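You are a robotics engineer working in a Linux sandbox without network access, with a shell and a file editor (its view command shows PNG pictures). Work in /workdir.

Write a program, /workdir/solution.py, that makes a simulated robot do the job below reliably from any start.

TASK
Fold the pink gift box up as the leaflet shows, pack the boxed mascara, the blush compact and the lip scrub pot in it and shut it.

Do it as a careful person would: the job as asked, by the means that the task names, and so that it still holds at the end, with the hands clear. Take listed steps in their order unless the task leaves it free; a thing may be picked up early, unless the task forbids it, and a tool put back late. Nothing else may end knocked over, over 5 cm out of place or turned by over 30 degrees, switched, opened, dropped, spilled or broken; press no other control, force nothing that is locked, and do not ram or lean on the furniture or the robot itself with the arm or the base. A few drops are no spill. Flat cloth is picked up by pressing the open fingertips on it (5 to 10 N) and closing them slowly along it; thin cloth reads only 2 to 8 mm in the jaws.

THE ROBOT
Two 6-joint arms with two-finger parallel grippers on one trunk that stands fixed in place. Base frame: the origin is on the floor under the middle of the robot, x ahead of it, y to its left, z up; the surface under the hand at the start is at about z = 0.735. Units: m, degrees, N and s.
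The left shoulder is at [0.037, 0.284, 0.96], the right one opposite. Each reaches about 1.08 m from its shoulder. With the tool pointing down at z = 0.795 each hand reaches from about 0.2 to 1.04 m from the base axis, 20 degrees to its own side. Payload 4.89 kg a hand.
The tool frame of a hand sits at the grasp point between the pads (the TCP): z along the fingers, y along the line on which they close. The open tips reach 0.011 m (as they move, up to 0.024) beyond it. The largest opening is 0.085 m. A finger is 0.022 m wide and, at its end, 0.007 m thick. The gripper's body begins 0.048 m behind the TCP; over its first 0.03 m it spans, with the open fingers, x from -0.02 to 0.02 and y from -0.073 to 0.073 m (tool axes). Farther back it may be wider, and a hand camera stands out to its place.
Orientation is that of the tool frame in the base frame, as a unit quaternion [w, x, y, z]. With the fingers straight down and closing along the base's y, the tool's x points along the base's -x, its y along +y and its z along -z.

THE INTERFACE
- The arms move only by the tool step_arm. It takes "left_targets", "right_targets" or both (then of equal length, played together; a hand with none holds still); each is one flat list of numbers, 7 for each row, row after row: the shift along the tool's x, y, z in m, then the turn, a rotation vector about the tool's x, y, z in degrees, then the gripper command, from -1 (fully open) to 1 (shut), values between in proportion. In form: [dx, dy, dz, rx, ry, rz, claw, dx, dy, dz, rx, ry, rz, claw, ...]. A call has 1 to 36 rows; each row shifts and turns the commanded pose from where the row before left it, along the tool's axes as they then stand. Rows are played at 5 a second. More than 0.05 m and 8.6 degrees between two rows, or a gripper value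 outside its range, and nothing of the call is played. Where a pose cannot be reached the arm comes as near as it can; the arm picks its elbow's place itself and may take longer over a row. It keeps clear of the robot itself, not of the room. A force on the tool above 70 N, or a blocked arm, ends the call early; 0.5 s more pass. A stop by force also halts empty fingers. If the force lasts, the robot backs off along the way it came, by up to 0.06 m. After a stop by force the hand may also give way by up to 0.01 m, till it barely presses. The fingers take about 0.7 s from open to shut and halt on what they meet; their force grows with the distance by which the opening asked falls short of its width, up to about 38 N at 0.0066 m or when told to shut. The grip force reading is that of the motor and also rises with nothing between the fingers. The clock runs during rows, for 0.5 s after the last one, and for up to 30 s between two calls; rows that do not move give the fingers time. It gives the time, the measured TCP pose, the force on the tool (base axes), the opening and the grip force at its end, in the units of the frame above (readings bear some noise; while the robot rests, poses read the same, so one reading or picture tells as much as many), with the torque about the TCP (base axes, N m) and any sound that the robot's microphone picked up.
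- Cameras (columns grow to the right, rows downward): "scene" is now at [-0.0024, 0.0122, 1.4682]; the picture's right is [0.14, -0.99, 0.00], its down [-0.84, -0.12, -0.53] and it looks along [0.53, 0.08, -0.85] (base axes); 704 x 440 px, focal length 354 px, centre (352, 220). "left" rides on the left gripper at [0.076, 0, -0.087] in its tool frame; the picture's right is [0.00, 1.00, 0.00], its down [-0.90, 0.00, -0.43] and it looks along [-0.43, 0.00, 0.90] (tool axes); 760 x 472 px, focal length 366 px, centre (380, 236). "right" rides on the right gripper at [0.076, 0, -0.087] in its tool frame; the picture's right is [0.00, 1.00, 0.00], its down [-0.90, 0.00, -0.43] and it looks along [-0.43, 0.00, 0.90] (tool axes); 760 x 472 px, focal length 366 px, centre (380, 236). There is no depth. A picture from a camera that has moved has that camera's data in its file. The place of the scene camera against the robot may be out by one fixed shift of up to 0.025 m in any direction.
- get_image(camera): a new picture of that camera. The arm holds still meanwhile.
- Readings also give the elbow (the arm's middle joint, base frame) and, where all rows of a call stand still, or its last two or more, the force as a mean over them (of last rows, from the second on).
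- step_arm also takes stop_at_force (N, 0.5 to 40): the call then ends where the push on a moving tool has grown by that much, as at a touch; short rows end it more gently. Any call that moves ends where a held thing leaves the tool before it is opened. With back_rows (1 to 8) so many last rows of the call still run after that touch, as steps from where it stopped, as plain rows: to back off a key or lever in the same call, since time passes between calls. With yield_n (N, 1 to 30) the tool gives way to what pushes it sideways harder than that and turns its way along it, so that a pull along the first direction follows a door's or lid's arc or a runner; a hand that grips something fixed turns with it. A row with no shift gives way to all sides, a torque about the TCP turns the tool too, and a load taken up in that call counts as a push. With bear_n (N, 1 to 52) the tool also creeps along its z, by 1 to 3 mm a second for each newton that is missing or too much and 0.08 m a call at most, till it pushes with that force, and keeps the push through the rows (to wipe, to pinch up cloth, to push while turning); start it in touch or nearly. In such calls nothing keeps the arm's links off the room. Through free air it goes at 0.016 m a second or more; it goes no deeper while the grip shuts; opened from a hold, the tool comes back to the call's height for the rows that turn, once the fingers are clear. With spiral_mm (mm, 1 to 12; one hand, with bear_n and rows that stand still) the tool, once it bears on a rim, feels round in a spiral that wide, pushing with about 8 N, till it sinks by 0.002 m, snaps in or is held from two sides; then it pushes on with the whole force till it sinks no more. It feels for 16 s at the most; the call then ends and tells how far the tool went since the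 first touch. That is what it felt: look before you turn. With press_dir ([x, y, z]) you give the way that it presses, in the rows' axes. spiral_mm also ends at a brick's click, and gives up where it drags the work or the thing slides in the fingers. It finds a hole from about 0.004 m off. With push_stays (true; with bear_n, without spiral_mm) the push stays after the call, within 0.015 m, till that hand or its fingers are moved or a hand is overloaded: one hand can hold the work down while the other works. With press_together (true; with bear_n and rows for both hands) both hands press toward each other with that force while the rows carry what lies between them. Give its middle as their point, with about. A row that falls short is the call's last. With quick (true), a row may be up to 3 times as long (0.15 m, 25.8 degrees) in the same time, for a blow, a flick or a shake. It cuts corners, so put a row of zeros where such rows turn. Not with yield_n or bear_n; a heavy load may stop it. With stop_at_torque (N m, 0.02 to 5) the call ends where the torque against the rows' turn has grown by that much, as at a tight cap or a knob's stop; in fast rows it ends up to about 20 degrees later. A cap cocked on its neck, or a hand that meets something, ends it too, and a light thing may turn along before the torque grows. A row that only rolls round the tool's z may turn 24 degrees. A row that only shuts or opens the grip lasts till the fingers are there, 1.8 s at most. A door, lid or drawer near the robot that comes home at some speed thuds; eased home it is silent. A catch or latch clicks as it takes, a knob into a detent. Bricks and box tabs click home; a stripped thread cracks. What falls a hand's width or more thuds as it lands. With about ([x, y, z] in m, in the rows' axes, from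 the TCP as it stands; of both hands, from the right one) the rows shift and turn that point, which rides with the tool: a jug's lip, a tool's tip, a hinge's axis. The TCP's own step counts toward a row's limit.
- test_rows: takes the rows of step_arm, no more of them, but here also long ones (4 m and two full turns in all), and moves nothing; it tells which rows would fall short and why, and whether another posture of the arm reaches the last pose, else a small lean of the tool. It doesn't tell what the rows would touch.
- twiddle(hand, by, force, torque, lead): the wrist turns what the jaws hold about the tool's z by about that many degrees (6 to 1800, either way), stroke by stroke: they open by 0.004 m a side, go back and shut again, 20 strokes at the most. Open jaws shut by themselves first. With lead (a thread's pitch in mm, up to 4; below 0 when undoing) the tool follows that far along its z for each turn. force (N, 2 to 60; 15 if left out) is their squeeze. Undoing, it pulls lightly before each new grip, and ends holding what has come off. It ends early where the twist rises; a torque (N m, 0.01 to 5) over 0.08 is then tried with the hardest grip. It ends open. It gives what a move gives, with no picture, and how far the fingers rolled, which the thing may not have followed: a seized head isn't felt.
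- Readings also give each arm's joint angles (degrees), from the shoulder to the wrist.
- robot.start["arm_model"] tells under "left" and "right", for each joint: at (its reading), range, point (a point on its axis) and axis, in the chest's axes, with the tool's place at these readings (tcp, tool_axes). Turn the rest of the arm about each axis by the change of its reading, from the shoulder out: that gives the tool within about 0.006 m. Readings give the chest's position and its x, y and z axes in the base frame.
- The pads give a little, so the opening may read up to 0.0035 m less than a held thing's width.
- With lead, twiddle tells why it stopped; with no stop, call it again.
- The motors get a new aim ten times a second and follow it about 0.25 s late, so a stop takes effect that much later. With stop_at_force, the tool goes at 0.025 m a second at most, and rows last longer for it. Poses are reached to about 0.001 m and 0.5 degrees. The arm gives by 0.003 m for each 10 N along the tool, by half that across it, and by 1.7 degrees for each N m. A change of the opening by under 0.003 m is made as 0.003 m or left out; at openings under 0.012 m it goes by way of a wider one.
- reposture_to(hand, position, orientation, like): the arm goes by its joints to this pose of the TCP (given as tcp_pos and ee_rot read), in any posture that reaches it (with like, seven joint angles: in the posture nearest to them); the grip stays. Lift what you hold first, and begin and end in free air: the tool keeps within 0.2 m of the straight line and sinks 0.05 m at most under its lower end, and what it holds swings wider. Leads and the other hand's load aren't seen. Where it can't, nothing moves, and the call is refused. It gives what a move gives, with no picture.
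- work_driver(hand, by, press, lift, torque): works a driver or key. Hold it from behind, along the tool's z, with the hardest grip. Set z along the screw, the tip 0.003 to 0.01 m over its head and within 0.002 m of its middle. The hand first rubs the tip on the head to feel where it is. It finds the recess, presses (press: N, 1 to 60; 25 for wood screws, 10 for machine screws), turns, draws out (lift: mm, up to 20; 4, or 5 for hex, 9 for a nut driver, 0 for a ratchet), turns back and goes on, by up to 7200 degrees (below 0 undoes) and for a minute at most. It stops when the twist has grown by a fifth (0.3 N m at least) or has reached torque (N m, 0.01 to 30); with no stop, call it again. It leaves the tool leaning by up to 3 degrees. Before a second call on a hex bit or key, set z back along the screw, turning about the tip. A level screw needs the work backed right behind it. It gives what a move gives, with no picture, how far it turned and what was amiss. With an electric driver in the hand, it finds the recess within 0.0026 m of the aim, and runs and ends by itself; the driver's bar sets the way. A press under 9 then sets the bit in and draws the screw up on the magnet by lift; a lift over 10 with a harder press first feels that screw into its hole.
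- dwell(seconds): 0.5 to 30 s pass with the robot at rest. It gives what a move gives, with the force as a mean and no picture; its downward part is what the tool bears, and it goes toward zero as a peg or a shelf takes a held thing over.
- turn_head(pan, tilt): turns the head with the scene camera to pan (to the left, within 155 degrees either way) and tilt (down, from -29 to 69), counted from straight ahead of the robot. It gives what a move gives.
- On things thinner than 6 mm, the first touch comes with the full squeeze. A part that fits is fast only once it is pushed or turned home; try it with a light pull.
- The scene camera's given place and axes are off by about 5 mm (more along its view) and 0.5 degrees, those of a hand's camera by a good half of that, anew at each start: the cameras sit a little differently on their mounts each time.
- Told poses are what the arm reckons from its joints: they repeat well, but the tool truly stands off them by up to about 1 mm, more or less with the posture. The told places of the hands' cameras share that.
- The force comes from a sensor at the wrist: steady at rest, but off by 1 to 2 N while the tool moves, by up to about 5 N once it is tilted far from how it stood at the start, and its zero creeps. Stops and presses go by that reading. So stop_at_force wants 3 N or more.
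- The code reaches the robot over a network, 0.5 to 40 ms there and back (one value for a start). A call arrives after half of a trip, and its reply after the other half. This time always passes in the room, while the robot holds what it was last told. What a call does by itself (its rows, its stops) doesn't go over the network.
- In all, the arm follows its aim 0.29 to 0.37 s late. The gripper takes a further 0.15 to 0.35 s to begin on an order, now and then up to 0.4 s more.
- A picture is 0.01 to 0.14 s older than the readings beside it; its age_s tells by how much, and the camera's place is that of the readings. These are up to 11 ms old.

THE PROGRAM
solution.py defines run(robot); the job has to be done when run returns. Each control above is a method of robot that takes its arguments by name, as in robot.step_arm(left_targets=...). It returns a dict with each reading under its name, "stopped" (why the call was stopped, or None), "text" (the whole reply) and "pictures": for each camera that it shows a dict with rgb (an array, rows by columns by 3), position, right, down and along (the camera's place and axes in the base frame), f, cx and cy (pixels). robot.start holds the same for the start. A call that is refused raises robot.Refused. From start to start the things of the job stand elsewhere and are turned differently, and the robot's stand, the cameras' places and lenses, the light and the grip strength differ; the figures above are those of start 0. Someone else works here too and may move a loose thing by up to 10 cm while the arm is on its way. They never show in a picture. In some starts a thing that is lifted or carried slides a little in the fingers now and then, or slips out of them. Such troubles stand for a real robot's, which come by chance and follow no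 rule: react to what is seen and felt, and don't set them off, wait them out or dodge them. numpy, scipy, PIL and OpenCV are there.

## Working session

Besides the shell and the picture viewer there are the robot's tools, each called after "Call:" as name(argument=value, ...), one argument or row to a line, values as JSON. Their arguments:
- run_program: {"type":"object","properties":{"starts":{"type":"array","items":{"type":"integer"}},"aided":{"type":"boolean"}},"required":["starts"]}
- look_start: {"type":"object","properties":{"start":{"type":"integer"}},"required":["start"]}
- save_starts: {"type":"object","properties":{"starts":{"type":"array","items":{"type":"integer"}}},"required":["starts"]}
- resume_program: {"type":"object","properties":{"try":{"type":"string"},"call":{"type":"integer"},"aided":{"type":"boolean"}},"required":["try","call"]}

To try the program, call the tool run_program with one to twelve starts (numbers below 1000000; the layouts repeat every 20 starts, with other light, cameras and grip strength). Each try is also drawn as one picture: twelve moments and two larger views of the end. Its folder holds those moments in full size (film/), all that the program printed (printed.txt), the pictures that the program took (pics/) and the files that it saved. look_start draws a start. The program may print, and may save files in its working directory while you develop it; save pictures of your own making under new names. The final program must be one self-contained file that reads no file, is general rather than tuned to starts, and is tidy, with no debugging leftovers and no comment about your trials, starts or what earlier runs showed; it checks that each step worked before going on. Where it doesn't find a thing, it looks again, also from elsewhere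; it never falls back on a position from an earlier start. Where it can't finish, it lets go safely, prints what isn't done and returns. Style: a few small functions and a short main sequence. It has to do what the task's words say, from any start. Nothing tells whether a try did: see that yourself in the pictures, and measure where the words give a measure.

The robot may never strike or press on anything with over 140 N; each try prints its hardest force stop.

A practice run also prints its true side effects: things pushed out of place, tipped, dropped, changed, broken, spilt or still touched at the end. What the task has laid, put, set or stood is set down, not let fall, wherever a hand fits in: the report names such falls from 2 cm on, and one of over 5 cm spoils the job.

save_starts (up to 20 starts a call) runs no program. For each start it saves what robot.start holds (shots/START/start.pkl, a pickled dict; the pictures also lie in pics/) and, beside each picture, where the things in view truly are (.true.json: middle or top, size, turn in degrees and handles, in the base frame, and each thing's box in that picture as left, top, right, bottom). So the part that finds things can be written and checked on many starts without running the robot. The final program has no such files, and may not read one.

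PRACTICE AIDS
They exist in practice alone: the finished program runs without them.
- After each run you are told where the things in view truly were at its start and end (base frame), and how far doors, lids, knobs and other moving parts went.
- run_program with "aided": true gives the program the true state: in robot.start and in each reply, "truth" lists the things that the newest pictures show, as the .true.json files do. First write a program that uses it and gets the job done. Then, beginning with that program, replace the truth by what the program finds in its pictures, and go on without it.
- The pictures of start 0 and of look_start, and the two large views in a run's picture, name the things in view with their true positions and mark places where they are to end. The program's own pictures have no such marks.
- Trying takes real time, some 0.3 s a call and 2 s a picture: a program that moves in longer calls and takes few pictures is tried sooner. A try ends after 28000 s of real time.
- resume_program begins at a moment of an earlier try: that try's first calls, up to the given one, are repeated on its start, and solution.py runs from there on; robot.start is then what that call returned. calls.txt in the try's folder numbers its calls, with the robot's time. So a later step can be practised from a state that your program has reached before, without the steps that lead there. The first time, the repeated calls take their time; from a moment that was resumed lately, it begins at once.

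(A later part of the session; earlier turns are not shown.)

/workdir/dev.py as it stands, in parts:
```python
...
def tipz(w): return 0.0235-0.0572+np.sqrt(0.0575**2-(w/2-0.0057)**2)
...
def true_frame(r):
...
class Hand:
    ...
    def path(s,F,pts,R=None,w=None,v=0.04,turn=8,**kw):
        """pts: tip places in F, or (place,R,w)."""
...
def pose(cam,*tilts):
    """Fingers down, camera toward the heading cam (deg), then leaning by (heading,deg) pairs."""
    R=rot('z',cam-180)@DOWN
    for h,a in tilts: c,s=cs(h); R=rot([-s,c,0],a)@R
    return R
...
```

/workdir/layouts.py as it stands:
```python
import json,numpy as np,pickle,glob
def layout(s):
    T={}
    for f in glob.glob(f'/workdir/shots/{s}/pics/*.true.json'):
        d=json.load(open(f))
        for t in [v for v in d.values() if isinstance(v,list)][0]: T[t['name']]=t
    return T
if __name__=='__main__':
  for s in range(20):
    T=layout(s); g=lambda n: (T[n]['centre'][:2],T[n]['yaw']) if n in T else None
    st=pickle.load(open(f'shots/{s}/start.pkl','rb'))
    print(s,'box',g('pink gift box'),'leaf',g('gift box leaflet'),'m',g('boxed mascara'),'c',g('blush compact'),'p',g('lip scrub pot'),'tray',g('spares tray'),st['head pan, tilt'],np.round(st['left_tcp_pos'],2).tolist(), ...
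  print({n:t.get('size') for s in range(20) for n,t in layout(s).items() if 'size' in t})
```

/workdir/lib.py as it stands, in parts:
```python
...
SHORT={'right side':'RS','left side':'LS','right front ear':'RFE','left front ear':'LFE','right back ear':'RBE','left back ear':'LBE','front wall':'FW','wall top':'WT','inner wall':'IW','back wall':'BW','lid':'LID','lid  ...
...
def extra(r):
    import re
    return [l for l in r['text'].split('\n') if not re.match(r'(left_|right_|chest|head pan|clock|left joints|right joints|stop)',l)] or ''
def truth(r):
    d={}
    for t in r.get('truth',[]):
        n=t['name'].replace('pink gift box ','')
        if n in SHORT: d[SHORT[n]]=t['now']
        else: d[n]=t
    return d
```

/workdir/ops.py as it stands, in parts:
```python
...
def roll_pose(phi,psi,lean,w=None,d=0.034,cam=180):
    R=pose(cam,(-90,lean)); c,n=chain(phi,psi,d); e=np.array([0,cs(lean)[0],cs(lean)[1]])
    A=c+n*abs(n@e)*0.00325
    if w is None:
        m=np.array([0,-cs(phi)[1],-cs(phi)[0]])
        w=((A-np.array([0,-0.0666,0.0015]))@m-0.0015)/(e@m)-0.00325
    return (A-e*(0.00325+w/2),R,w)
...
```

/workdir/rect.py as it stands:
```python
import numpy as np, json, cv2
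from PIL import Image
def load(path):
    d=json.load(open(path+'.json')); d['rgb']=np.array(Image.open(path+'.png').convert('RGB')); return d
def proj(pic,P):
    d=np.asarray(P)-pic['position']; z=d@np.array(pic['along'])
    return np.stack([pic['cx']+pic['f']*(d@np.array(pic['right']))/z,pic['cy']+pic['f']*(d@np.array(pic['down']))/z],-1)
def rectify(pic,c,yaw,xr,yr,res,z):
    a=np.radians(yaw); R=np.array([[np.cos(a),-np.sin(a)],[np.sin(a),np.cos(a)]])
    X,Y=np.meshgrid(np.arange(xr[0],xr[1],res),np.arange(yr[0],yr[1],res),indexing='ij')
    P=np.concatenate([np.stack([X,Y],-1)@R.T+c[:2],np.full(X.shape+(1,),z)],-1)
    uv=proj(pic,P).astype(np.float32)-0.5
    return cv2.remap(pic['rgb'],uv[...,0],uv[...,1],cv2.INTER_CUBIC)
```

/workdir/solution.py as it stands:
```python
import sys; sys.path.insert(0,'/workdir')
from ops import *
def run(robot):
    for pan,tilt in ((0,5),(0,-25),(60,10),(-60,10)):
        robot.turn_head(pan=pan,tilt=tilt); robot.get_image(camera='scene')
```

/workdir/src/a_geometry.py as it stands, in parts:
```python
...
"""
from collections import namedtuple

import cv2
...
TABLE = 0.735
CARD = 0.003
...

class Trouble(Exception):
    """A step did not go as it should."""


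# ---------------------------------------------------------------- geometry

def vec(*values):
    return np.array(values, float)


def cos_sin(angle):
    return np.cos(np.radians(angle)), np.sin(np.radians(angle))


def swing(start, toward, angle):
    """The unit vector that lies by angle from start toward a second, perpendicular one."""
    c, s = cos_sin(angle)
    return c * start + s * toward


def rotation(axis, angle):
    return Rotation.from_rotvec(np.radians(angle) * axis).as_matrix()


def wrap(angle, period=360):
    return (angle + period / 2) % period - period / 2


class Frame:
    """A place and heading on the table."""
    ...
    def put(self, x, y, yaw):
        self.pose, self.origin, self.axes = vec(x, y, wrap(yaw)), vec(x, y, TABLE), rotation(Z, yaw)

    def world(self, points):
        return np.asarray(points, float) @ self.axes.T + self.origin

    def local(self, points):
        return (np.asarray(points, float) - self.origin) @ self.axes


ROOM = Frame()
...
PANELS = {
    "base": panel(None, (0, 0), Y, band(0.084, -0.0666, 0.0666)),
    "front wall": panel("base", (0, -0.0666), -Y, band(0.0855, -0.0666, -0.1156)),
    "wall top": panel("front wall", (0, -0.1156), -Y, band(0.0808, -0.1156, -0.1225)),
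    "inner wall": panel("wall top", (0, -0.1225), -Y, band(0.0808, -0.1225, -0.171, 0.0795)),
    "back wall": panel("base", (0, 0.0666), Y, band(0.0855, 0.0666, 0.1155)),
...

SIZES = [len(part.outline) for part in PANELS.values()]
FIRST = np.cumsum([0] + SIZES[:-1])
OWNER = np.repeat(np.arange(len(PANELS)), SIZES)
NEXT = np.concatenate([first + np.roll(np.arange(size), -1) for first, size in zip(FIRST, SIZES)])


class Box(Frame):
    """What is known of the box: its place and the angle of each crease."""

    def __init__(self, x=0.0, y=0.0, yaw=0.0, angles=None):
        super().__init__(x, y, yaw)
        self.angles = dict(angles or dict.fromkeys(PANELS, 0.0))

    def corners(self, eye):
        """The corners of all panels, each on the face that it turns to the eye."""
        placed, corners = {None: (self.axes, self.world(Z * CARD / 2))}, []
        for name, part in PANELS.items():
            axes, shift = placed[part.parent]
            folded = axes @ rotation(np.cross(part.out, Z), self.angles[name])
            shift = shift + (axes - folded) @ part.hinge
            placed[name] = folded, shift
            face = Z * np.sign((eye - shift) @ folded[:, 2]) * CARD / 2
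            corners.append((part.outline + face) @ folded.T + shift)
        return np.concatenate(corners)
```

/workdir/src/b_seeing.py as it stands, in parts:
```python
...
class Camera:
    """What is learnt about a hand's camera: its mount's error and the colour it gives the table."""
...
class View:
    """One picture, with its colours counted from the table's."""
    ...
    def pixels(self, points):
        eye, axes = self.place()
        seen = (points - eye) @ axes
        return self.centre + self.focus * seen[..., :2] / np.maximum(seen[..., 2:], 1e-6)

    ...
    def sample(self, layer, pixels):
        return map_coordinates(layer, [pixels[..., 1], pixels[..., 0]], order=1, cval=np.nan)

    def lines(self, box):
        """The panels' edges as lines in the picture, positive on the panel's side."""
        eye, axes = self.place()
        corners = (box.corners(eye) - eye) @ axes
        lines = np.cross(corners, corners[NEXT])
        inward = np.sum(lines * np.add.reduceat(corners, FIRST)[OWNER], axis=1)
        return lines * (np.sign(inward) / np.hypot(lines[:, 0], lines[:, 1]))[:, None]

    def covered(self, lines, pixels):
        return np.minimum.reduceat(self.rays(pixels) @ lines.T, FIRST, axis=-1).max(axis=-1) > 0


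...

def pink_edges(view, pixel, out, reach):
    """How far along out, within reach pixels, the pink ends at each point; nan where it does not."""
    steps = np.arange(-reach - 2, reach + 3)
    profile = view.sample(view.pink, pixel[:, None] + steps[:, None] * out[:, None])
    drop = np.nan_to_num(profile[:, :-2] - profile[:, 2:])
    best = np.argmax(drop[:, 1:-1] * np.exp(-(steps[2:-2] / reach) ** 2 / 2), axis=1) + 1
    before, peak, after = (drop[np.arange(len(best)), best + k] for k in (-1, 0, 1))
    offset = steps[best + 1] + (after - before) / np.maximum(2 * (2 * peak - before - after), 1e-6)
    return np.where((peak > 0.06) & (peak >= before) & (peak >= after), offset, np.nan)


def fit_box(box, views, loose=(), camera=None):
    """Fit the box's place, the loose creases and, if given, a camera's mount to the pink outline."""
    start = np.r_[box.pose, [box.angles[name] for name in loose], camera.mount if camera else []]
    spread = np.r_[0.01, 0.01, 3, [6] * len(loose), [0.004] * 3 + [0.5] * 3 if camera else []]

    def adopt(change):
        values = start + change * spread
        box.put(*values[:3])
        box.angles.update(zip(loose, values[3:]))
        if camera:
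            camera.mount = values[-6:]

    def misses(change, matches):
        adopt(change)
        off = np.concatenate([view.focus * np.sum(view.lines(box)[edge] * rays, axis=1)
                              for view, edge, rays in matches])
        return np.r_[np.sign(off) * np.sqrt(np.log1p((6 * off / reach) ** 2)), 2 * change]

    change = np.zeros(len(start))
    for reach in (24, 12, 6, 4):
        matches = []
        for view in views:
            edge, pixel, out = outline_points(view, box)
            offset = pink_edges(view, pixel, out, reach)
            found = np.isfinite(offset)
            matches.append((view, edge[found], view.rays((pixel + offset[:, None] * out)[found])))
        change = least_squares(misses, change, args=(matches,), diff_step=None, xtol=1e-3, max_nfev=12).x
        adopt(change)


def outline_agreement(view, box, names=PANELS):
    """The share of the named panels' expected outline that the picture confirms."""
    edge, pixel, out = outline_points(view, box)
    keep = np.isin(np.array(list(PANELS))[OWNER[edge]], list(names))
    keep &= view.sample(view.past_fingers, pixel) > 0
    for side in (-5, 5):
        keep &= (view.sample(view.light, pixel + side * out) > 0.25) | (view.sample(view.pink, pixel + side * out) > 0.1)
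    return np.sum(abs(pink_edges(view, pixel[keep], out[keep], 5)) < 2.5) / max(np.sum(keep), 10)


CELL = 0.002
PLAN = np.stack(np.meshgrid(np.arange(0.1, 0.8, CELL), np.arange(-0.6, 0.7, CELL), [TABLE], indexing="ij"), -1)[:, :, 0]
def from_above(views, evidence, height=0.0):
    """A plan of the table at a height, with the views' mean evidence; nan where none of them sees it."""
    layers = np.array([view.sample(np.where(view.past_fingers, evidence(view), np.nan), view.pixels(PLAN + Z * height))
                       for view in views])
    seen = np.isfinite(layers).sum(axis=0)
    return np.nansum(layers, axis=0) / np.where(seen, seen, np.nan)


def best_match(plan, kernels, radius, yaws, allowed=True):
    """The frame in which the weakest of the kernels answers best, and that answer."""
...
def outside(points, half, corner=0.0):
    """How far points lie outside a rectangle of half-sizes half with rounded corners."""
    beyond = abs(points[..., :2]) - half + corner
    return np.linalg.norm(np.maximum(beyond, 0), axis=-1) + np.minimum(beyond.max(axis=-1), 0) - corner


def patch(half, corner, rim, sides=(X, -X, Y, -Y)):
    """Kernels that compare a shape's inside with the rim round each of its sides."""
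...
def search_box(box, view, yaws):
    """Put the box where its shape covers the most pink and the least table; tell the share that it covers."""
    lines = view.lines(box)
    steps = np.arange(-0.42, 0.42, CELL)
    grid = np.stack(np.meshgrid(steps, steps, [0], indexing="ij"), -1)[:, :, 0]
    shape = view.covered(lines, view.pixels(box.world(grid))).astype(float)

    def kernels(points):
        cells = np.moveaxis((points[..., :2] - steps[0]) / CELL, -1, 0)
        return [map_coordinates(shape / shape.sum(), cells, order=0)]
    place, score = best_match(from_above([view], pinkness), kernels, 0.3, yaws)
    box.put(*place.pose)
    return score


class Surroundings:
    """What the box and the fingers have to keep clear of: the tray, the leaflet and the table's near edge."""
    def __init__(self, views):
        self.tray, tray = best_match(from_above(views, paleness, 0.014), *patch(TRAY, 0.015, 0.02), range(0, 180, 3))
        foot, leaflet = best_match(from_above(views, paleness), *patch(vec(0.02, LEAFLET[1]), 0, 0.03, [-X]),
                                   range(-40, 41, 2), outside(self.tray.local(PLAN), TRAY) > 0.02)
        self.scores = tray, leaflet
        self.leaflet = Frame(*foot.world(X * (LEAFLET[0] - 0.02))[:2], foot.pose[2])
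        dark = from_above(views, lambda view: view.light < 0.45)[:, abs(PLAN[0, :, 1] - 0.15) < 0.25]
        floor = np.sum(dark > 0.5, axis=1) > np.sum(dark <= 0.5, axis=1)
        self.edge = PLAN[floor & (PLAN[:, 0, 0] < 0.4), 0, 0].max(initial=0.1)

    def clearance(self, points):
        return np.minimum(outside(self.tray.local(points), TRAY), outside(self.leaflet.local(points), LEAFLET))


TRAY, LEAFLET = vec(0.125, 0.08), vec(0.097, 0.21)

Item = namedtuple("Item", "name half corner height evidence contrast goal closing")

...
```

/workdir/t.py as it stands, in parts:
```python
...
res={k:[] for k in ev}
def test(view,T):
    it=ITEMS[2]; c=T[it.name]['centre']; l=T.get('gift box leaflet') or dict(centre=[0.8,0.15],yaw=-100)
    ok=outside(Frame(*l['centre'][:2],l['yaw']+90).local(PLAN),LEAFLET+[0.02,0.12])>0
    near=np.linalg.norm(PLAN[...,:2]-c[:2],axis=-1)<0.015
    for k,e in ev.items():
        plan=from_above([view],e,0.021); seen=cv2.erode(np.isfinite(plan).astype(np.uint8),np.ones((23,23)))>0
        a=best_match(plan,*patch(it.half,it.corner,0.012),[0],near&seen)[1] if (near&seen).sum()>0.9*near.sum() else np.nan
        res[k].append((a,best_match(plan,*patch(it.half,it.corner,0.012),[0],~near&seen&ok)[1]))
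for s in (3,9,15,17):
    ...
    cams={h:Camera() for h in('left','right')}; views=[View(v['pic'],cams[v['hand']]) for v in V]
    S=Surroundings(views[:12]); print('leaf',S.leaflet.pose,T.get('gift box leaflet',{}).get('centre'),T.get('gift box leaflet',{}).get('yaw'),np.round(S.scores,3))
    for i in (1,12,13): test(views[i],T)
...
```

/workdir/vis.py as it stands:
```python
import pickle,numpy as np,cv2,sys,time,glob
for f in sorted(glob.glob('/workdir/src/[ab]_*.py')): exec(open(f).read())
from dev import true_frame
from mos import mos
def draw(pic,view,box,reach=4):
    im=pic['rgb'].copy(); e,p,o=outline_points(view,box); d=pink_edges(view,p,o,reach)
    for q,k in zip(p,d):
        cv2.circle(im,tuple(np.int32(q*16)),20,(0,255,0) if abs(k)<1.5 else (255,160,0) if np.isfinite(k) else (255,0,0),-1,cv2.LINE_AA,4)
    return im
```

```bash
cd /workdir; python - <<'E'
s=open('t.py').read()
i=s.index("ev={"); j=s.index("res={")
s=s[:i]+'''ev={'mix2':lambda view: np.where(view.light>0.6,np.clip(view.blue - view.red, 0.05, 0.25)*np.minimum(view.light,1.4),0.05),
'mix3':lambda view: np.clip(np.minimum(view.blue - view.red, 0.25)*np.minimum(view.light,1.4)*(view.light>0.6),0.1,1),
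'mix4':lambda view: np.clip(np.minimum(view.blue - view.red, 0.25)*np.minimum(view.light,1.6)**2*(view.light>0.6),0.1,1)}
'''+s[j:]
s=s.replace("        res[k].append((a,best_match(plan,*patch(it.half,it.corner,0.012),[0],~near&seen&ok)[1]))","        f=best_match(plan,*patch(it.half,it.corner,0.012),[0],~near&seen&ok); res[k].append((a,f[1]))\n        if k=='mix2' and f[1]>0.04: print(s,f[0].pose,f[1],c,l['centre'])")
s=s.replace("S=Surroundings(views[:12]); print(","0 and print(")
open('t.py','w').write(s)
E
python t.py
```

```text
15 [ 0.236 -0.588  0.   ] 0.0503495 [0.517, -0.104, 0.749] [0.8, 0.15]
0 [ 0.522 -0.08   0.   ] 0.05121482 [0.447, -0.221, 0.749] [0.804, 0.191, 0.868]
8 [ 0.516 -0.076  0.   ] 0.06442515 [0.59, -0.219, 0.749] [0.8, 0.155, 0.868]
11 [ 0.534 -0.266  0.   ] 0.04145225 [0.357, -0.196, 0.749] [0.751, 0.042, 0.868]
13 [ 0.564 -0.59   0.   ] 0.044639904 [0.358, -0.17, 0.749] [0.754, 0.061, 0.868]
mix2 true [0.068 0.069 0.069 0.071 0.077 0.1  ] false [0.064 0.051 0.05  0.045 0.036]
mix3 true [0.064 0.064 0.068 0.068 0.074 0.099] false [0.064 0.047 0.029 0.028 0.025]
mix4 true [0.089 0.092 0.095 0.103 0.118 0.172] false [0.16  0.07  0.054 0.054 0.043]
```

```bash
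cd /workdir; grep -l "left_targets" runs/0[12]*/solution.py | head; f=$(grep -l "left_targets" runs/0[12]*/solution.py | tail -1); for f in $(grep -l "bear_n" runs/0[12]*/solution.py | tail -2); do echo == $f; cat $f; cat $(dirname $f)/printed.txt | head -30; done
```

```text
runs/010_start19/solution.py
runs/011_start19/solution.py
== runs/010_start19/solution.py
import sys; sys.path.insert(0,'/workdir')
from lib import *
def run(robot):
    b=Bot(robot)
    T={t['name']:t for t in robot.start['truth']}
    B=T['pink gift box']; c=np.array(B['centre']); c[2]=0.735; Rz=rot('z',B['yaw'])
    off=np.array([0,0,0.0235])
    def tip(h,q,R,**kw):
        return b.go(h,c+Rz@np.array(q)-R@(off if h=='left' else [0,0,0.0235]),R,**kw)
    def now(r): return Rz.T@(np.array(r['left_tcp_pos'])+b.R['left']@off-c)
    def pr(tag,r):
        t=truth(r); print(tag,(now(r)*1000).round(1),'F',(Rz.T@r['left_contact_force']).round(1),'LS',t.get('LS'),t.get('LFE'),t['pink gift box']['centre'],t['pink gift box']['tilt'],extra(r))
    Rr=Rz@rot('x',25)@rot('y',20)@DOWN
    tip('left',[-0.15,0,0.15],Rz@DOWN,g=1)
    tip('right',[0.0,-0.04,0.15],Rr,g=1)
    r=tip('right',[0.0,-0.04,0.014],Rr)
    r=robot.step_arm(right_targets=[0,0,0,0,0,0,1]*8,bear_n=25,push_stays=True,press_dir=list(Rr.T@[0,0,-1]))
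    robot.get_image(camera='left')
    Rl=Rz@rot('y',-3)@rot('z',-90)@DOWN; g=-1; off=np.array([0,-0.0425,0.0102]); F=8
    tip('left',[-0.14,0.02,0.03],Rl,g=g,n=6)
    r=tip('left',[-0.138,0.02,0.003],Rl)
    r=tip('left',[-0.138,0.02,-0.003],Rl,v=0.0005,stop_at_force=3); pr('touch',r)
    z0=now(r)[2]-0.0003
    r=tip('left',[-0.135,0.02,z0],Rl,v=0.001); pr('near',r)
    d=list(Rl.T@Rz@[1,0,0])
    r=robot.step_arm(left_targets=[0,0,0,0,0,0,g]*3,bear_n=F,press_dir=d,push_stays=True); pr('bear',r)
    def arc(a): return 0.0495*np.array([-np.cos(np.radians(a)),0,np.sin(np.radians(a))])
    for a in range(0,42,6):
        rows=[]
        for k in (0,3): rows+=list(Rl.T@Rz@(arc(a+k+3)-arc(a+k)))+[0,0,0,g]
        d=list(-Rl.T@Rz@arc(a+3)/0.0495)
        r=robot.step_arm(left_targets=rows,bear_n=F,press_dir=d,push_stays=True); pr('up',r)
        if truth(r)['LS']<2: break
    b.p['left']=np.array(r['left_tcp_pos'])
    r=tip('left',now(r)+[-0.02,0,0],Rl,v=0.003); pr('rel',r)
    for i in range(2): pr('dw',robot.dwell(seconds=3))
    robot.get_image(camera='left')
    if truth(r)['LS']<8: return
    off=np.array([0,0.0065,0.0235])
    tip('left',[-0.16,0.02,0.08],Rl,g=-1,n=6)
    tip('left',[-0.16,0.02,0.08],Rl,g=1,n=6)
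    Rl=Rz@rot('y',-25)@rot('z',-90)@DOWN
    tip('left',[-0.16,0.02,0.004],Rl,g=1,n=6)
    for a in [45,60,75,90,105,120,135]:
        for k in range(20,a+1,10):
            pass
        al=np.radians(a)
        path=[np.array([-0.084,0.02,0.0015])+arc(k)*0.7+0.0015*np.array([-np.sin(np.radians(k)),0,-np.cos(np.radians(k))]) for k in list(range(15,a,15))+[a]]
        for q in path: r=tip('left',q,Rl,v=0.01)
        pr(f'at {a}',r)
        r=tip('left',[-0.15,0.02,0.025],Rl,v=0.01); pr('   rel',r)
        tip('left',[-0.15,0.02,0.006],Rl,v=0.02)
    for i in range(3): pr('dw',robot.dwell(seconds=10))
    robot.get_image(camera='right')
  ! in row 8 (left hand): the force on the tool changed by as much as was asked; the commanded p
touch [-137.8   20.3    0.7] F [-0.1 -0.3  0.9] LS 0.0 0.0 [0.432, 0.113, 0.736] 0 
near [-135.1   20.1    0.9] F [-0.2  0.3  0.4] LS 0.0 0.0 [0.432, 0.113, 0.736] 0 
bear [-132.9   19.5    0.4] F [-4.   0.9  2.4] LS 0.0 0.0 [0.432, 0.113, 0.736] 0 
up [-131.5   20.3    4.5] F [-4.3  0.  -1.9] LS 4.7 0.0 [0.433, 0.113, 0.736] 0 
up [-130.    20.5    9. ] F [-6.6  0.8 -2.2] LS 9.8 0.0 [0.433, 0.113, 0.736] 0 
up [-128.8   20.9   13.2] F [-6.9  1.7 -3. ] LS 14.9 0.0 [0.434, 0.113, 0.736] 0 
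up [-123.3   19.9   19.4] F [-0.5 -0.4 -0.2] LS 2.2 0.0 [0.435, 0.113, 0.736] 0 
up [-117.4   19.9   22.8] F [-0.8  0.1 -0.5] LS 2.2 0.0 [0.435, 0.113, 0.736] 0 
up [-111.3   19.7   25.2] F [-0.2 -0.1 -0.4] LS 2.2 0.0 [0.435, 0.113, 0.736] 0 
up [-105.3   19.7   26.4] F [ 0.3  0.  -0.4] LS 2.2 0.0 [0.435, 0.113, 0.736] 0 
rel [-125.4   19.1   26.3] F [ 1.   0.3 -1.2] LS 2.2 0.0 [0.435, 0.114, 0.736] 0 
dw [-125.2   19.2   26.3] F [ 1.1  0.3 -1.1] LS 2.2 0.0 [0.435, 0.114, 0.736] 0 
dw [-125.2   19.2   26.3] F [ 0.9  0.6 -1.3] LS 2.2 0.0 [0.435, 0.114, 0.736] 0 
== runs/011_start19/solution.py
import sys; sys.path.insert(0,'/workdir')
from lib import *
def run(robot):
    b=Bot(robot)
    T={t['name']:t for t in robot.start['truth']}
    B=T['pink gift box']; c=np.array(B['centre']); c[2]=0.735; Rz=rot('z',B['yaw'])
    off=np.array([0,0,0.0235])
    def tip(h,q,R,**kw):
        return b.go(h,c+Rz@np.array(q)-R@(off if h=='left' else [0,0,0.0235]),R,**kw)
    def now(r): return Rz.T@(np.array(r['left_tcp_pos'])+b.R['left']@off-c)
    def pr(tag,r):
        t=truth(r); print(tag,(now(r)*1000).round(1),'F',(Rz.T@r['left_contact_force']).round(1),'LS',t.get('LS'),t.get('LFE'),t['pink gift box']['centre'],t['pink gift box']['tilt'],extra(r))
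    Rr=Rz@rot('x',25)@rot('y',20)@DOWN
    tip('left',[-0.15,0,0.15],Rz@DOWN,g=1)
    tip('right',[0.0,-0.04,0.15],Rr,g=1)
    r=tip('right',[0.0,-0.04,0.014],Rr)
    r=robot.step_arm(right_targets=[0,0,0,0,0,0,1]*8,bear_n=35,push_stays=True,press_dir=list(Rr.T@[0,0,-1]))
    robot.get_image(camera='left')
    Rl=Rz@rot('y',-3)@rot('z',-90)@DOWN; g=-1; off=np.array([0,-0.0425,0.0102]); F=13
    tip('left',[-0.14,0.02,0.03],Rl,g=g,n=6)
    r=tip('left',[-0.138,0.02,0.003],Rl)
    r=tip('left',[-0.138,0.02,-0.003],Rl,v=0.0005,stop_at_force=3); pr('touch',r)
    z0=now(r)[2]-0.0003
    r=tip('left',[-0.135,0.02,z0],Rl,v=0.001); pr('near',r)
    d=list(Rl.T@Rz@[1,0,0])
    r=robot.step_arm(left_targets=[0,0,0,0,0,0,g]*3,bear_n=F,press_dir=d,push_stays=True); pr('bear',r)
    def arc(a): return 0.0495*np.array([-np.cos(np.radians(a)),0,np.sin(np.radians(a))])
    r=robot.step_arm(left_targets=[0,0,0,0,0,0,g]*3,bear_n=F,press_dir=d,push_stays=True); pr('bear',r)
    for a in range(0,45,9):
        rows=[]
        for k in (0,3,6): rows+=list(Rl.T@Rz@(arc(a+k+3)-arc(a+k)))+[0,0,0,g]
        d=list(-Rl.T@Rz@arc(a+3)/0.0495)
        r=robot.step_arm(left_targets=rows,bear_n=F,press_dir=d,push_stays=True); pr('up',r)
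        if truth(r)['LS']<4: break
    b.p['left']=np.array(r['left_tcp_pos'])
    r=tip('left',now(r)+[-0.02,0,0],Rl,v=0.003); pr('rel',r)
    for i in range(2): pr('dw',robot.dwell(seconds=3))
    robot.get_image(camera='left')
    if truth(r)['LS']<8: return
    off=np.array([0,0.0065,0.0235])
    tip('left',[-0.16,0.02,0.08],Rl,g=-1,n=6)
    tip('left',[-0.16,0.02,0.08],Rl,g=1,n=6)
    Rl=Rz@rot('y',-25)@rot('z',-90)@DOWN
    tip('left',[-0.16,0.02,0.004],Rl,g=1,n=6)
    for a in [45,60,75,90,105,120,135]:
        for k in range(20,a+1,10):
            pass
        al=np.radians(a)
        path=[np.array([-0.084,0.02,0.0015])+arc(k)*0.7+0.0015*np.array([-np.sin(np.radians(k)),0,-np.cos(np.radians(k))]) for k in list(range(15,a,15))+[a]]
        for q in path: r=tip('left',q,Rl,v=0.01)
        pr(f'at {a}',r)
        r=tip('left',[-0.15,0.02,0.025],Rl,v=0.01); pr('   rel',r)
        tip('left',[-0.15,0.02,0.006],Rl,v=0.02)
    for i in range(3): pr('dw',robot.dwell(seconds=10))
    robot.get_image(camera='right')
  ! in row 7 (left hand): the force on the tool changed by as much as was asked; the commanded p
touch [-138.1   20.4    0.8] F [ 0.6 -0.2  0.5] LS 0.0 0.0 [0.432, 0.113, 0.736] 0 
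near [-135.7   20.     0.7] F [-1.1  0.1  2.5] LS 0.0 0.0 [0.432, 0.113, 0.736] 0 
bear [-131.8   19.8    0.1] F [-6.7  0.5  3.3] LS -0.0 0.0 [0.433, 0.113, 0.736] 0 
bear [-129.6   20.3    0.1] F [-10.3   1.3   1.3] LS 0.0 0.0 [0.434, 0.113, 0.736] 0 
up [-128.2   21.1    6.6] F [-10.7   1.8  -1.2] LS 7.6 0.0 [0.435, 0.114, 0.736] 0 
up [-125.5   21.3   14.2] F [-12.5   4.3  -0.3] LS 16.5 0.0 [0.436, 0.114, 0.736] 0 
up [-122.1   21.3   21.6] F [-11.1   3.9   2.1] LS 26.3 0.0 [0.436, 0.114, 0.736] 0 
up [-117.3   21.3   29. ] F [-12.2   3.3   3.7] LS 36.6 0.0 [0.436, 0.114, 0.736] 0 
up [-111.9   21.4   34.9] F [-11.9   6.3   6. ] LS 46.1 0.0 [0.436, 0.114, 0.736] 0 
rel [-127.9   19.7   34.2] F [ 0.5 -0.2 -0.1] LS 18.2 0.0 [0.436, 0.114, 0.736] 0 
dw [-127.8   19.8   34.2] F [ 0.5 -0.1  0. ] LS 18.2 0.0 [0.437, 0.114, 0.736] 0 
dw [-127.8   19.8   34.2] F [ 0.5 -0.1  0. ] LS 18.2 0.0 [0.437, 0.114, 0.736] 0 
at 45 [-107.6   18.9   23.5] F [-3.5  0.5  0.2] LS 49.6 0.0 [0.441, 0.114, 0.736] 0 
   rel [-146.1   19.1   23.3] F [ 1.1  0.  -0.1] LS 21.3 0.0 [0.441, 0.114, 0.736] 0 
at 60 [-99.6  18.3  29.2] F [-2.4 -1.7 -1.3] LS 61.0 0.0 [0.441, 0.114, 0.736] 0 
   rel [-146.3   19.    23.5] F [ 1.5 -0.3 -0.2] LS 27.5 0.0 [0.441, 0.114, 0.736] 0 
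at 75 [-91.6  18.8  32.7] F [-2.2 -0.9 -2.1] LS 71.5 0.0 [0.441, 0.114, 0.736] 0 
   rel [-146.7   19.3   23.5] F [ 0.8 -0.   0. ] LS 33.2 0.0 [0.441, 0.114, 0.736] 0 
at 90 [-83.2  19.3  34.9] F [-2.5  0.   0.1] LS 82.6 0.0 [0.441, 0.114, 0.736] 0 
   rel [-147.    19.    23.5] F [ 1.2  0.6 -0.4] LS 39.2 0.0 [0.441, 0.114, 0.736] 0 
at 105 [-74.1  18.7  35.3] F [-2.9  0.   0.2] LS 95.0 0.0 [0.441, 0.114, 0.736] 0 
   rel [-147.6   18.8   23.8] F [ 0.6  0.4 -0.4] LS 45.7 0.0 [0.441, 0.114, 0.736] 0 
at 120 [-65.7  18.2  32.1] F [-2.2 -1.1  2. ] LS 107.6 0.0 [0.441, 0.114, 0.736] 0 
   rel [-146.9   18.9   23.5] F [1.1 0.2 0. ] LS 52.6 0.0 [0.441, 0.114, 0.736] 0 
at 135 [-59.2  18.6  27.8] F [-1.4  0.8  4.3] LS 121.1 0.0 [0.44, 0.114, 0.736] 0 
   rel [-147.8   18.7   23.5] F [0.3 0.1 0.2] LS 60.2 0.0 [0.44, 0.114, 0.736] 0 
dw [-147.8   18.9    5.2] F [0.3 0.7 0.7] LS 60.2 0.0 [0.44, 0.114, 0.736] 0 
dw [-147.8   18.9    5.2] F [0.4 1.  0.6] LS 60.1 0.0 [0.44, 0.115, 0.736] 0 
dw [-147.8   18.9    5.2] F [0.5 0.6 0.7] LS 60.1 0.0 [0.44, 0.115, 0.736] 0 
```

```bash
cd /workdir; tail -16 runs/027_start19/printed.txt | cut -c1-220; head -c 1500 runs/028_start19/printed.txt; echo; head -8 runs/029_start19/printed.txt | cut -c1-200; python - <<'E'
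import sys; sys.path.insert(0,'/workdir')
from ops import *
for k in [(30,45,25,0),(50,65,32,0.02),(65,80,35,0.036),(80,100,30,None),(90,115,20,None),(90,135,12,None),(90,150,8,None),(90,165,3,None),(90,178,0,None)]:
    p,R,w=roll_pose(*k); print(k,p,round(w,4))
E
```

```text
#106 k2 [  -0.  -152.5   38.4] F [ 0.2 -4.4  1. ] LS=90 RS=88 LFE=91 RFE=88 FW=5 WT=25 IW=32 box[0.5 0.5] 0.3 t0
#107 (30, 45, 25, 0) [  -0.  -130.    61.5] F [ 1.4 -0.3 -2.1] LS=90 RS=88 LFE=91 RFE=88 FW=25 WT=27 IW=31 box[0.5 0.5] 0.3 t0
#108 (50, 65, 32, 0.02) [  0.2 -98.5  72. ] F [ 1.2 -0.4  0.1] LS=90 RS=88 LFE=91 RFE=88 FW=52 WT=30 IW=30 box[0.5 0.5] 0.3 t0
#109 (65, 80, 35, 0.036) [  0.3 -76.2  62.1] F [2.1 0.2 1.5] LS=90 RS=88 LFE=91 RFE=88 FW=67 WT=43 IW=31 box[0.5 0.5] 0.3 t0
#110 (80, 100, 30, None) [  0.4 -56.8  47.6] F [1.2 1.2 2.5] LS=90 RS=88 LFE=91 RFE=89 FW=81 WT=62 IW=31 box[0.6 0.5] 0.3 t0
#111 (90, 115, 20, None) [  0.3 -50.   36.1] F [2.1 0.7 2.6] LS=90 RS=88 LFE=91 RFE=93 FW=90 WT=78 IW=31 box[0.6 0.5] 0.3 t0
  ! right stopped in row 4 (right hand): the held thing left the tool; the commanded pose is now the measured one
#112 (90, 135, 12, None) [  0.1 -51.8  29.9] F [2.5 1.6 1.3] LS=90 RS=90 LFE=90 RFE=90 FW=89 WT=96 IW=30 box[0.6 0.5] 0.3 t0
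  ! right stopped in row 3 (right hand): the held thing left the tool; the commanded pose is now the measured one
#113 (90, 150, 8, None) [ -0.1 -54.4  24.7] F [3.1 2.2 0.3] LS=90 RS=90 LFE=90 RFE=90 FW=89 WT=97 IW=46 box[0.6 0.5] 0.3 t0
  ! right stopped in row 3 (right hand): the held thing left the tool; the commanded pose is now the measured one
#114 (90, 165, 3, None) [  0.5 -57.8  20.1] F [-1.7  1.8  0.1] LS=90 RS=90 LFE=90 RFE=90 FW=89 WT=97 IW=62 box[0.8 0.5] 0.3 t0
#115 (90, 178, 0, None) [  0.7 -58.3  20.1] F [-0.1 11.   4.8] LS=90 RS=90 LFE=90 RFE=90 FW=89 WT=96 IW=64 box[0.7 0.1] 0.3 t0
#117 pinch [  0.8 -59.2  20.2] F [-0.8 10.4  7.1] LS=90 RS=90 LFE=90 RFE=90 FW=89 WT=94 IW=67 box[ 0.8 -0.5] 0.4 t0
0.0201
#120 rel [  0.4 -93.9 117.5] F [ 0.9  0.  -0.1] LS=90 RS=88 LFE=89 RFE=89 FW=50 WT=56 IW=37 box[ 0.8 -0.5] 0.4 t0
#3 3 [ -0.3 -59.6  20.3] F [-0.  13.4  4.6] LS=90 RS=90 LFE=90 RFE=90 FW=89 WT=88 IW=75 box[ 0.  -0.3] -0.1 t0
    0.0182 32.7
#4 6 [ -0.2 -61.8  20.9] F [-0.8  8.5  5.1] LS=90 RS=90 LFE=90 RFE=90 FW=89 WT=74 IW=97 box[ 0.  -0.4] -0.1 t0
    0.0141 42.4
#5 9 [ -0.3 -62.7  20.9] F [ 0.3 11.   5.8] LS=90 RS=90 LFE=90 RFE=90 FW=90 WT=70 IW=105 box[-0.  -0.6] -0.1 t0
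    0.0122 41.5
#6 12 [ -0.3 -62.3  21.1] F [-0.1 13.4  6.2] LS=90 RS=90 LFE=90 RFE=90 FW=89 WT=67 IW=106 box[-0.  -0.6] -0.1 t0
    0.0133 42.4
#7 15 [ -0.3 -61.6  21.5] F [ 0.4 16.4  6.3] LS=90 RS=90 LFE=90 RFE=90 FW=89 WT=63 IW=108 box[-0.  -0.7] -0.0 t0
    0.0144 43.3
#8 18 [ -0.4 -61.   22.2] F [ 1.2 17.4  5.4] LS=90 RS=90 LFE=90 RFE=90 FW=89 WT=57 IW=111 box[-0.  -0.7] -0.0 t0
    0.016 42.8
#9 12 [ -0.2 -62.2  21.2] F [-0.5 13.8  5.5] LS=90 RS=90 LFE=90 RFE=90 FW=89 WT=66 IW=107 box[-0.  -0.9] -0.0 t0
    0.0133 42.3
#10 6 [ -0.2 -63.3  20.9] F [-2.1  7.2  6.7] LS=90 RS=90 LFE=90 RFE=90 FW=90 WT=70 IW=106 box[-0.  -0.9] -0.0 t0
    0.0118 39.5
#11 0 [ -0.3 -64.1  20.5] F [-1.5  3.6  8. ] LS=90 RS=90 LFE=90 RFE=90 FW=90 WT=71 IW=109 box[-0.  -0.9] -0.0 t0
    0.0091 25.1
#14 rel [ -0.4 -92.2 118.3] F [ 0.3  0.7 -0.5] LS=90 RS=90 LFE=90 RFE=90 FW=90 WT=76 IW=103 box[ 0.  -0.9] -0.1 t0

  > right ['heard: click, click']
#3 5 [ -0.1 -62.   53.2] F [ 0.2 -0.   4.9] LS=90 RS=90 FW=90 WT=81 IW=98 box[0. 0.] 0.0 t0
#4 12 [ -0.2 -61.8  53. ] F [-1.4 -0.9 11.5] LS=90 RS=90 FW=90 WT=81 IW=98 box[0. 0.] 0.0 t0
#5 25 [ -0.2 -60.9  52. ] F [-3.9  0.  23. ] LS=90 RS=90 FW=90 WT=90 IW=89 box[ 0.2 -0. ] 0.0 t0
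 1.3471]
right_tcp_pos: [0.4407, 0.0808, 0.8105]
right_ee_rot: [0.002, -0.092, 0.996, -0.002]
right_contact_force: [-3.8, -0.7, 23.0]
(30, 45, 25, 0) [ 0.     -0.1296  0.0618] 0
(50, 65, 32, 0.02) [ 0.     -0.0988  0.0712] 0.02
(65, 80, 35, 0.036) [ 0.     -0.0759  0.0612] 0.036
(80, 100, 30, None) [ 0.     -0.0569  0.0466] 0.0403
(90, 115, 20, None) [ 0.     -0.0497  0.0355] 0.0391
(90, 135, 12, None) [ 0.     -0.0522  0.0281] 0.0325
(90, 150, 8, None) [ 0.     -0.0551  0.0228] 0.0262
(90, 165, 3, None) [ 0.     -0.0588  0.0191] 0.0185
(90, 178, 0, None) [ 0.     -0.0625  0.0168] 0.0112
```

```bash
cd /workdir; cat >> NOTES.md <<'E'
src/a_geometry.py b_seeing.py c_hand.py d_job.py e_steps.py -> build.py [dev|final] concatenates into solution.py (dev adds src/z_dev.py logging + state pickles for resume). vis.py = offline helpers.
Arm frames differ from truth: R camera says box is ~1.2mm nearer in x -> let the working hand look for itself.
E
python - <<'E'
s=open('src/a_geometry.py').read()
s=s.replace('''class Trouble(Exception):
    """A step did not go as it should."""
''','''class Trouble(Exception):
    """A step did not go as it should."""


class Slipped(Trouble):
    """What the fingers held has left them."""
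''')
s=s.replace("from collections import namedtuple\n","import re\nfrom collections import namedtuple\nfrom contextlib import suppress\n")
i=s.index('SIZES = ')
s=s[:i]+'''SIZES = [len(part.outline) for part in PANELS.values()]
FIRST = np.cumsum([0] + SIZES[:-1])
OWNER = np.repeat(np.arange(len(PANELS)), SIZES)
NEXT = np.concatenate([first + np.roll(np.arange(size), -1) for first, size in zip(FIRST, SIZES)])


def cut_edges(name):
    """Which edges of a panel are cut card and not a crease."""
    outline = PANELS[name].outline
    creases = [part for other, part in PANELS.items() if name in (other, part.parent)]
    on_crease = np.array([abs((outline - part.hinge) @ part.out) < 1e-4 for part in creases])
    return ~np.any(on_crease & np.roll(on_crease, -1, axis=1), axis=0)


CUT = np.concatenate([cut_edges(name) for name in PANELS])


class Box(Frame):
    """What is known of the box: its place, the angle of each crease and which of them can spring."""

    def __init__(self, x, y, yaw, angles=None):
        super().__init__(x, y, yaw)
        self.angles, self.loose = dict(angles or dict.fromkeys(PANELS, 0.0)), set()

    def expect(self, angles, loose=True):
        self.angles.update(angles)
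        self.loose = self.loose | set(angles) if loose else self.loose - set(angles)

    def corners(self, eye, face=1):
        """The corners of all panels, each on the face that it turns to the eye (-1: away from it)."""
        placed, corners = {None: (self.axes, self.world(Z * CARD / 2))}, []
        for name, part in PANELS.items():
            axes, shift = placed[part.parent]
            folded = axes @ rotation(np.cross(part.out, Z), self.angles[name])
            shift = shift + (axes - folded) @ part.hinge
            placed[name] = folded, shift
            lift = Z * face * np.sign((eye - shift) @ folded[:, 2]) * CARD / 2
            corners.append((part.outline + lift) @ folded.T + shift)
        return np.concatenate(corners)

    def rim(self):
        """Points along all edges, in the box's frame."""
        corners = self.local(self.corners(self.world(Z)))
        return np.concatenate(np.linspace(corners, corners[NEXT], 6))
'''
open('src/a_geometry.py','w').write(s)

s=open('src/b_seeing.py').read()
i=s.index('    def covered('); j=s.index('def pink_edges')
s=s[:i]+'''    def depths(self, box, pixels):
        """How far away the nearest panel lies at each pixel; inf where there is none."""
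        eye, axes = self.place()
        corners, rays = (box.corners(eye) - eye) @ axes, self.rays(pixels)
        normals = np.cross(corners[FIRST + 1] - corners[FIRST], corners[FIRST + 2] - corners[FIRST])
        within = np.minimum.reduceat(rays @ self.lines(box).T, FIRST, axis=-1) > 0
        return np.where(within, np.sum(normals * corners[FIRST], axis=1) / (rays @ normals.T), np.inf).min(axis=-1)


def outline_points(view, box):
    """Where the pink should end, against the room or a white cut edge: edge, pixel and outward direction."""
    eye, axes = view.place()
    front, back = box.corners(eye), box.corners(eye, -1)
    counts = np.ceil(np.linalg.norm(front[NEXT] - front, axis=1) / 0.003).astype(int)
    edge = np.repeat(np.arange(len(front)), counts)
    share = np.concatenate([(np.arange(n) + 0.5) / n for n in counts])[:, None]
    point, behind = (ends[edge] * (1 - share) + ends[NEXT[edge]] * share for ends in (front, back))
    pixel, out, depth = view.pixels(point), -view.lines(box)[edge, :2], (point - eye) @ axes[:, 2]
    inner, *outer = view.depths(box, np.array([pixel + gap * out for gap in (-3, 1, 4, 8)]))
    white = CUT[edge] & (np.sum((view.pixels(behind) - pixel) * out, axis=1) > 2.5) & (outer[0] > depth + 0.002)
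    keep = np.isfinite(view.sample(view.pink, pixel)) & (abs(inner - depth) < 0.02)
    keep &= white | np.all(np.isinf(outer), axis=0)
    return edge[keep], pixel[keep], out[keep]


'''+s[j:]
s=s.replace("def fit_box(box, views, loose=(), camera=None):","def fit_box(box, views, camera=None):").replace('''    start = np.r_[box.pose''','''    loose = sorted(box.loose)
    start = np.r_[box.pose''').replace("diff_step=None, ","")
i=s.index('def outline_agreement'); j=s.index('CELL = ')
s=s[:i]+'''def confirmed(view, box, reach=3):
    """For the expected outline points that no finger hides: their panel, and whether the picture agrees."""
    edge, pixel, out = outline_points(view, box)
    inner = pixel - 5 * out
    shown = (view.sample(view.light, inner) > 0.3) | (view.sample(view.pink, inner) > 0.1)
    shown &= view.sample(view.past_fingers, pixel) > 0
    return OWNER[edge[shown]], abs(pink_edges(view, pixel[shown], out[shown], 2 * reach)) < reach


def agreement(view, box):
    agrees = confirmed(view, box)[1]
    return agrees.sum() / max(len(agrees), 40)


def scan_angle(box, view, name):
    """Set a crease to the angle at which the picture confirms most of its panel's outline."""
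    expected, family = box.angles[name], [name in (other, part.parent) for other, part in PANELS.items()]

    def support(angle):
        box.angles[name] = angle
        owner, agrees = confirmed(view, box, 5)
        return np.sum((agrees - 0.3)[np.array(family)[owner]]) - 0.08 * abs(angle - expected)
    box.angles[name] = max(np.arange(-40, 121, 4.0), key=support)


'''+s[j:]
s=s.replace('''    lines = view.lines(box)
    steps = np.arange(-0.42, 0.42, CELL)''','''    steps = np.arange(-0.3, 0.3, CELL)''').replace("shape = view.covered(lines, view.pixels(box.world(grid))).astype(float)","shape = np.isfinite(view.depths(box, view.pixels(box.world(grid)))).astype(float)")
s=s.replace("        self.scores = tray, leaflet\n","        if min(tray, leaflet) < 0.03:\n            raise Trouble(\"the tray or the leaflet was not found\")\n")
i=s.index('Item = namedtuple')
s=s[:i]+'''
def navy(view):
    return np.clip((view.blue - view.red - 0.22) / 0.15, 0, 1)


def orange(view):
    return np.clip((view.red - 2 * view.blue - 0.1) / 0.2, 0, 1)


def white(view):
    cool = view.blue - view.red
    return np.clip(np.minimum(cool, 0.25) * np.minimum(view.light, 1.4) * (view.light > 0.6) * (cool < 0.32) - 0.1, 0, 1) * 8


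Item = namedtuple("Item", "name half corner height colour goal heading")

ITEMS = (Item("boxed mascara", vec(0.052, 0.01), 0, 0.020, navy, (0, 0.038), 180),
         Item("blush compact", vec(0.027, 0.027), 0.027, 0.019, orange, (-0.025, -0.013), 270),
         Item("lip scrub pot", vec(0.0205, 0.0205), 0.0205, 0.021, white, (0.038, -0.01), 180))


def find_item(item, view, allowed):
    """Where the view shows the item, or None."""
    plan = from_above([view], item.colour, 0.004 + 0.8 * item.height)
    allowed = allowed & (cv2.erode(np.isfinite(plan).astype(np.uint8), np.ones((23, 23))) > 0)
    yaws = [0] if item.corner else range(0, 180, 3)
    place, score = best_match(plan, *patch(item.half, item.corner, 0.012), yaws, allowed)
    return place if score > 0.3 else None
'''
open('src/b_seeing.py','w').write(s)
E
cat > src/c_hand.py <<'E'


# ---------------------------------------------------------------- the hands

Stop = namedtuple("Stop", "tip axes opening", defaults=(None, 0.0))


def attitude(camera, *leans):
    """Fingers down with the camera toward a heading, then the wrist leant by (heading, angle) pairs."""
    axes = rotation(Z, camera) @ np.diag([1.0, -1, -1])
    for heading, angle in leans:
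        axes = rotation(swing(Y, -X, heading), angle) @ axes
    return axes


UPRIGHT, FROM_FRONT, FROM_BACK = attitude(180), attitude(-90, (-90, 22)), attitude(90, (90, 22))


def tip_depth(opening):
    """How far the fingertips reach beyond the TCP."""
    return np.sqrt(0.0575 ** 2 - (opening / 2 - 0.0057) ** 2) - 0.0337


def girth(axes, direction):
    """How far the shut fingertips stand out from their middle in a direction."""
    return abs(direction @ axes[:, :2]) @ vec(0.011, 0.0065)


def claw(opening):
    return float(np.clip(1 - 2 * opening / 0.085, -1, 1))


class Hand:
    """One arm, steered by the middle of its fingertips."""

    def __init__(self, robot, name):
        self.robot, self.name, self.camera, self.reading = robot, name, Camera(), robot.start
        self.opening, self.pressing, self.heard = min(self.read("gripper_width"), 0.085), False, ""
        self.sync()

    def read(self, what):
        return np.array(self.reading[f"{self.name}_{what}"])

    def measured(self):
        axes = Rotation.from_quat(np.roll(self.read("ee_rot"), -1)).as_matrix()
        return self.read("tcp_pos") + axes[:, 2] * tip_depth(self.opening), axes

    def sync(self):
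        self.tip, self.axes = self.measured()

    def where(self, frame):
        return frame.local(self.measured()[0])

    def force(self, frame):
        return self.read("contact_force") @ frame.axes

    def rows(self, frame, stops, step, turn):
        """The rows that lead through the stops, and the tip, axes and opening that they end in."""
        rows, tip, axes, opening = [], self.tip, self.axes, self.opening
        for stop in stops:
            shift, widen = frame.world(stop.tip) - tip, stop.opening - opening
            spin = np.zeros(3) if stop.axes is None else Rotation.from_matrix(axes.T @ frame.axes @ stop.axes).as_rotvec(True)
            count = int(np.ceil(max(1, np.linalg.norm(shift) / step, np.linalg.norm(spin) / turn, abs(widen) / 0.025)))
            for _ in range(count):
                tcp, old_axes = tip - axes[:, 2] * tip_depth(opening), axes
                tip, axes, opening = tip + shift / count, axes @ rotation(spin / count, 1), opening + widen / count
                rows.append([*(tip - axes[:, 2] * tip_depth(opening) - tcp) @ old_axes, *spin / count, claw(opening)])
        return rows, (tip, axes, opening)

    def play(self, rows, **options):
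        """Play rows; tell whether they ended at a touch that was asked for."""
        for first in range(0, len(rows), 36):
            targets = {f"{self.name}_targets": np.ravel(rows[first:first + 36]).tolist()}
            if self.take(self.robot.step_arm(**targets, **options)):
                return True
        return False

    def take(self, reply):
        self.reading, why = reply, reply["stopped"]
        self.heard += " ".join(re.findall("heard: (.*)", reply["text"]))
        if why or "out of reach" in reply["text"]:
            self.sync()
            if not why or "as much as was asked" not in why:
                raise (Slipped if why and "left the tool" in why else Trouble)(why or "a pose is out of reach")
        return bool(why)

    def move(self, frame, *stops, step=0.035, turn=8, **options):
        rows, (self.tip, self.axes, self.opening) = self.rows(frame, stops, step, turn)
        return self.play(rows, **options)

    def shift(self, frame, by, **options):
        return self.move(frame, Stop(frame.local(self.tip) + by, None, self.opening), **options)

    def wait(self, seconds):
        self.reading = self.robot.dwell(seconds=seconds)

    def press(self, frame, direction, force, shifts=np.zeros((6, 3))):
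        """Push in a direction with a force that stays, while shifting by the given steps."""
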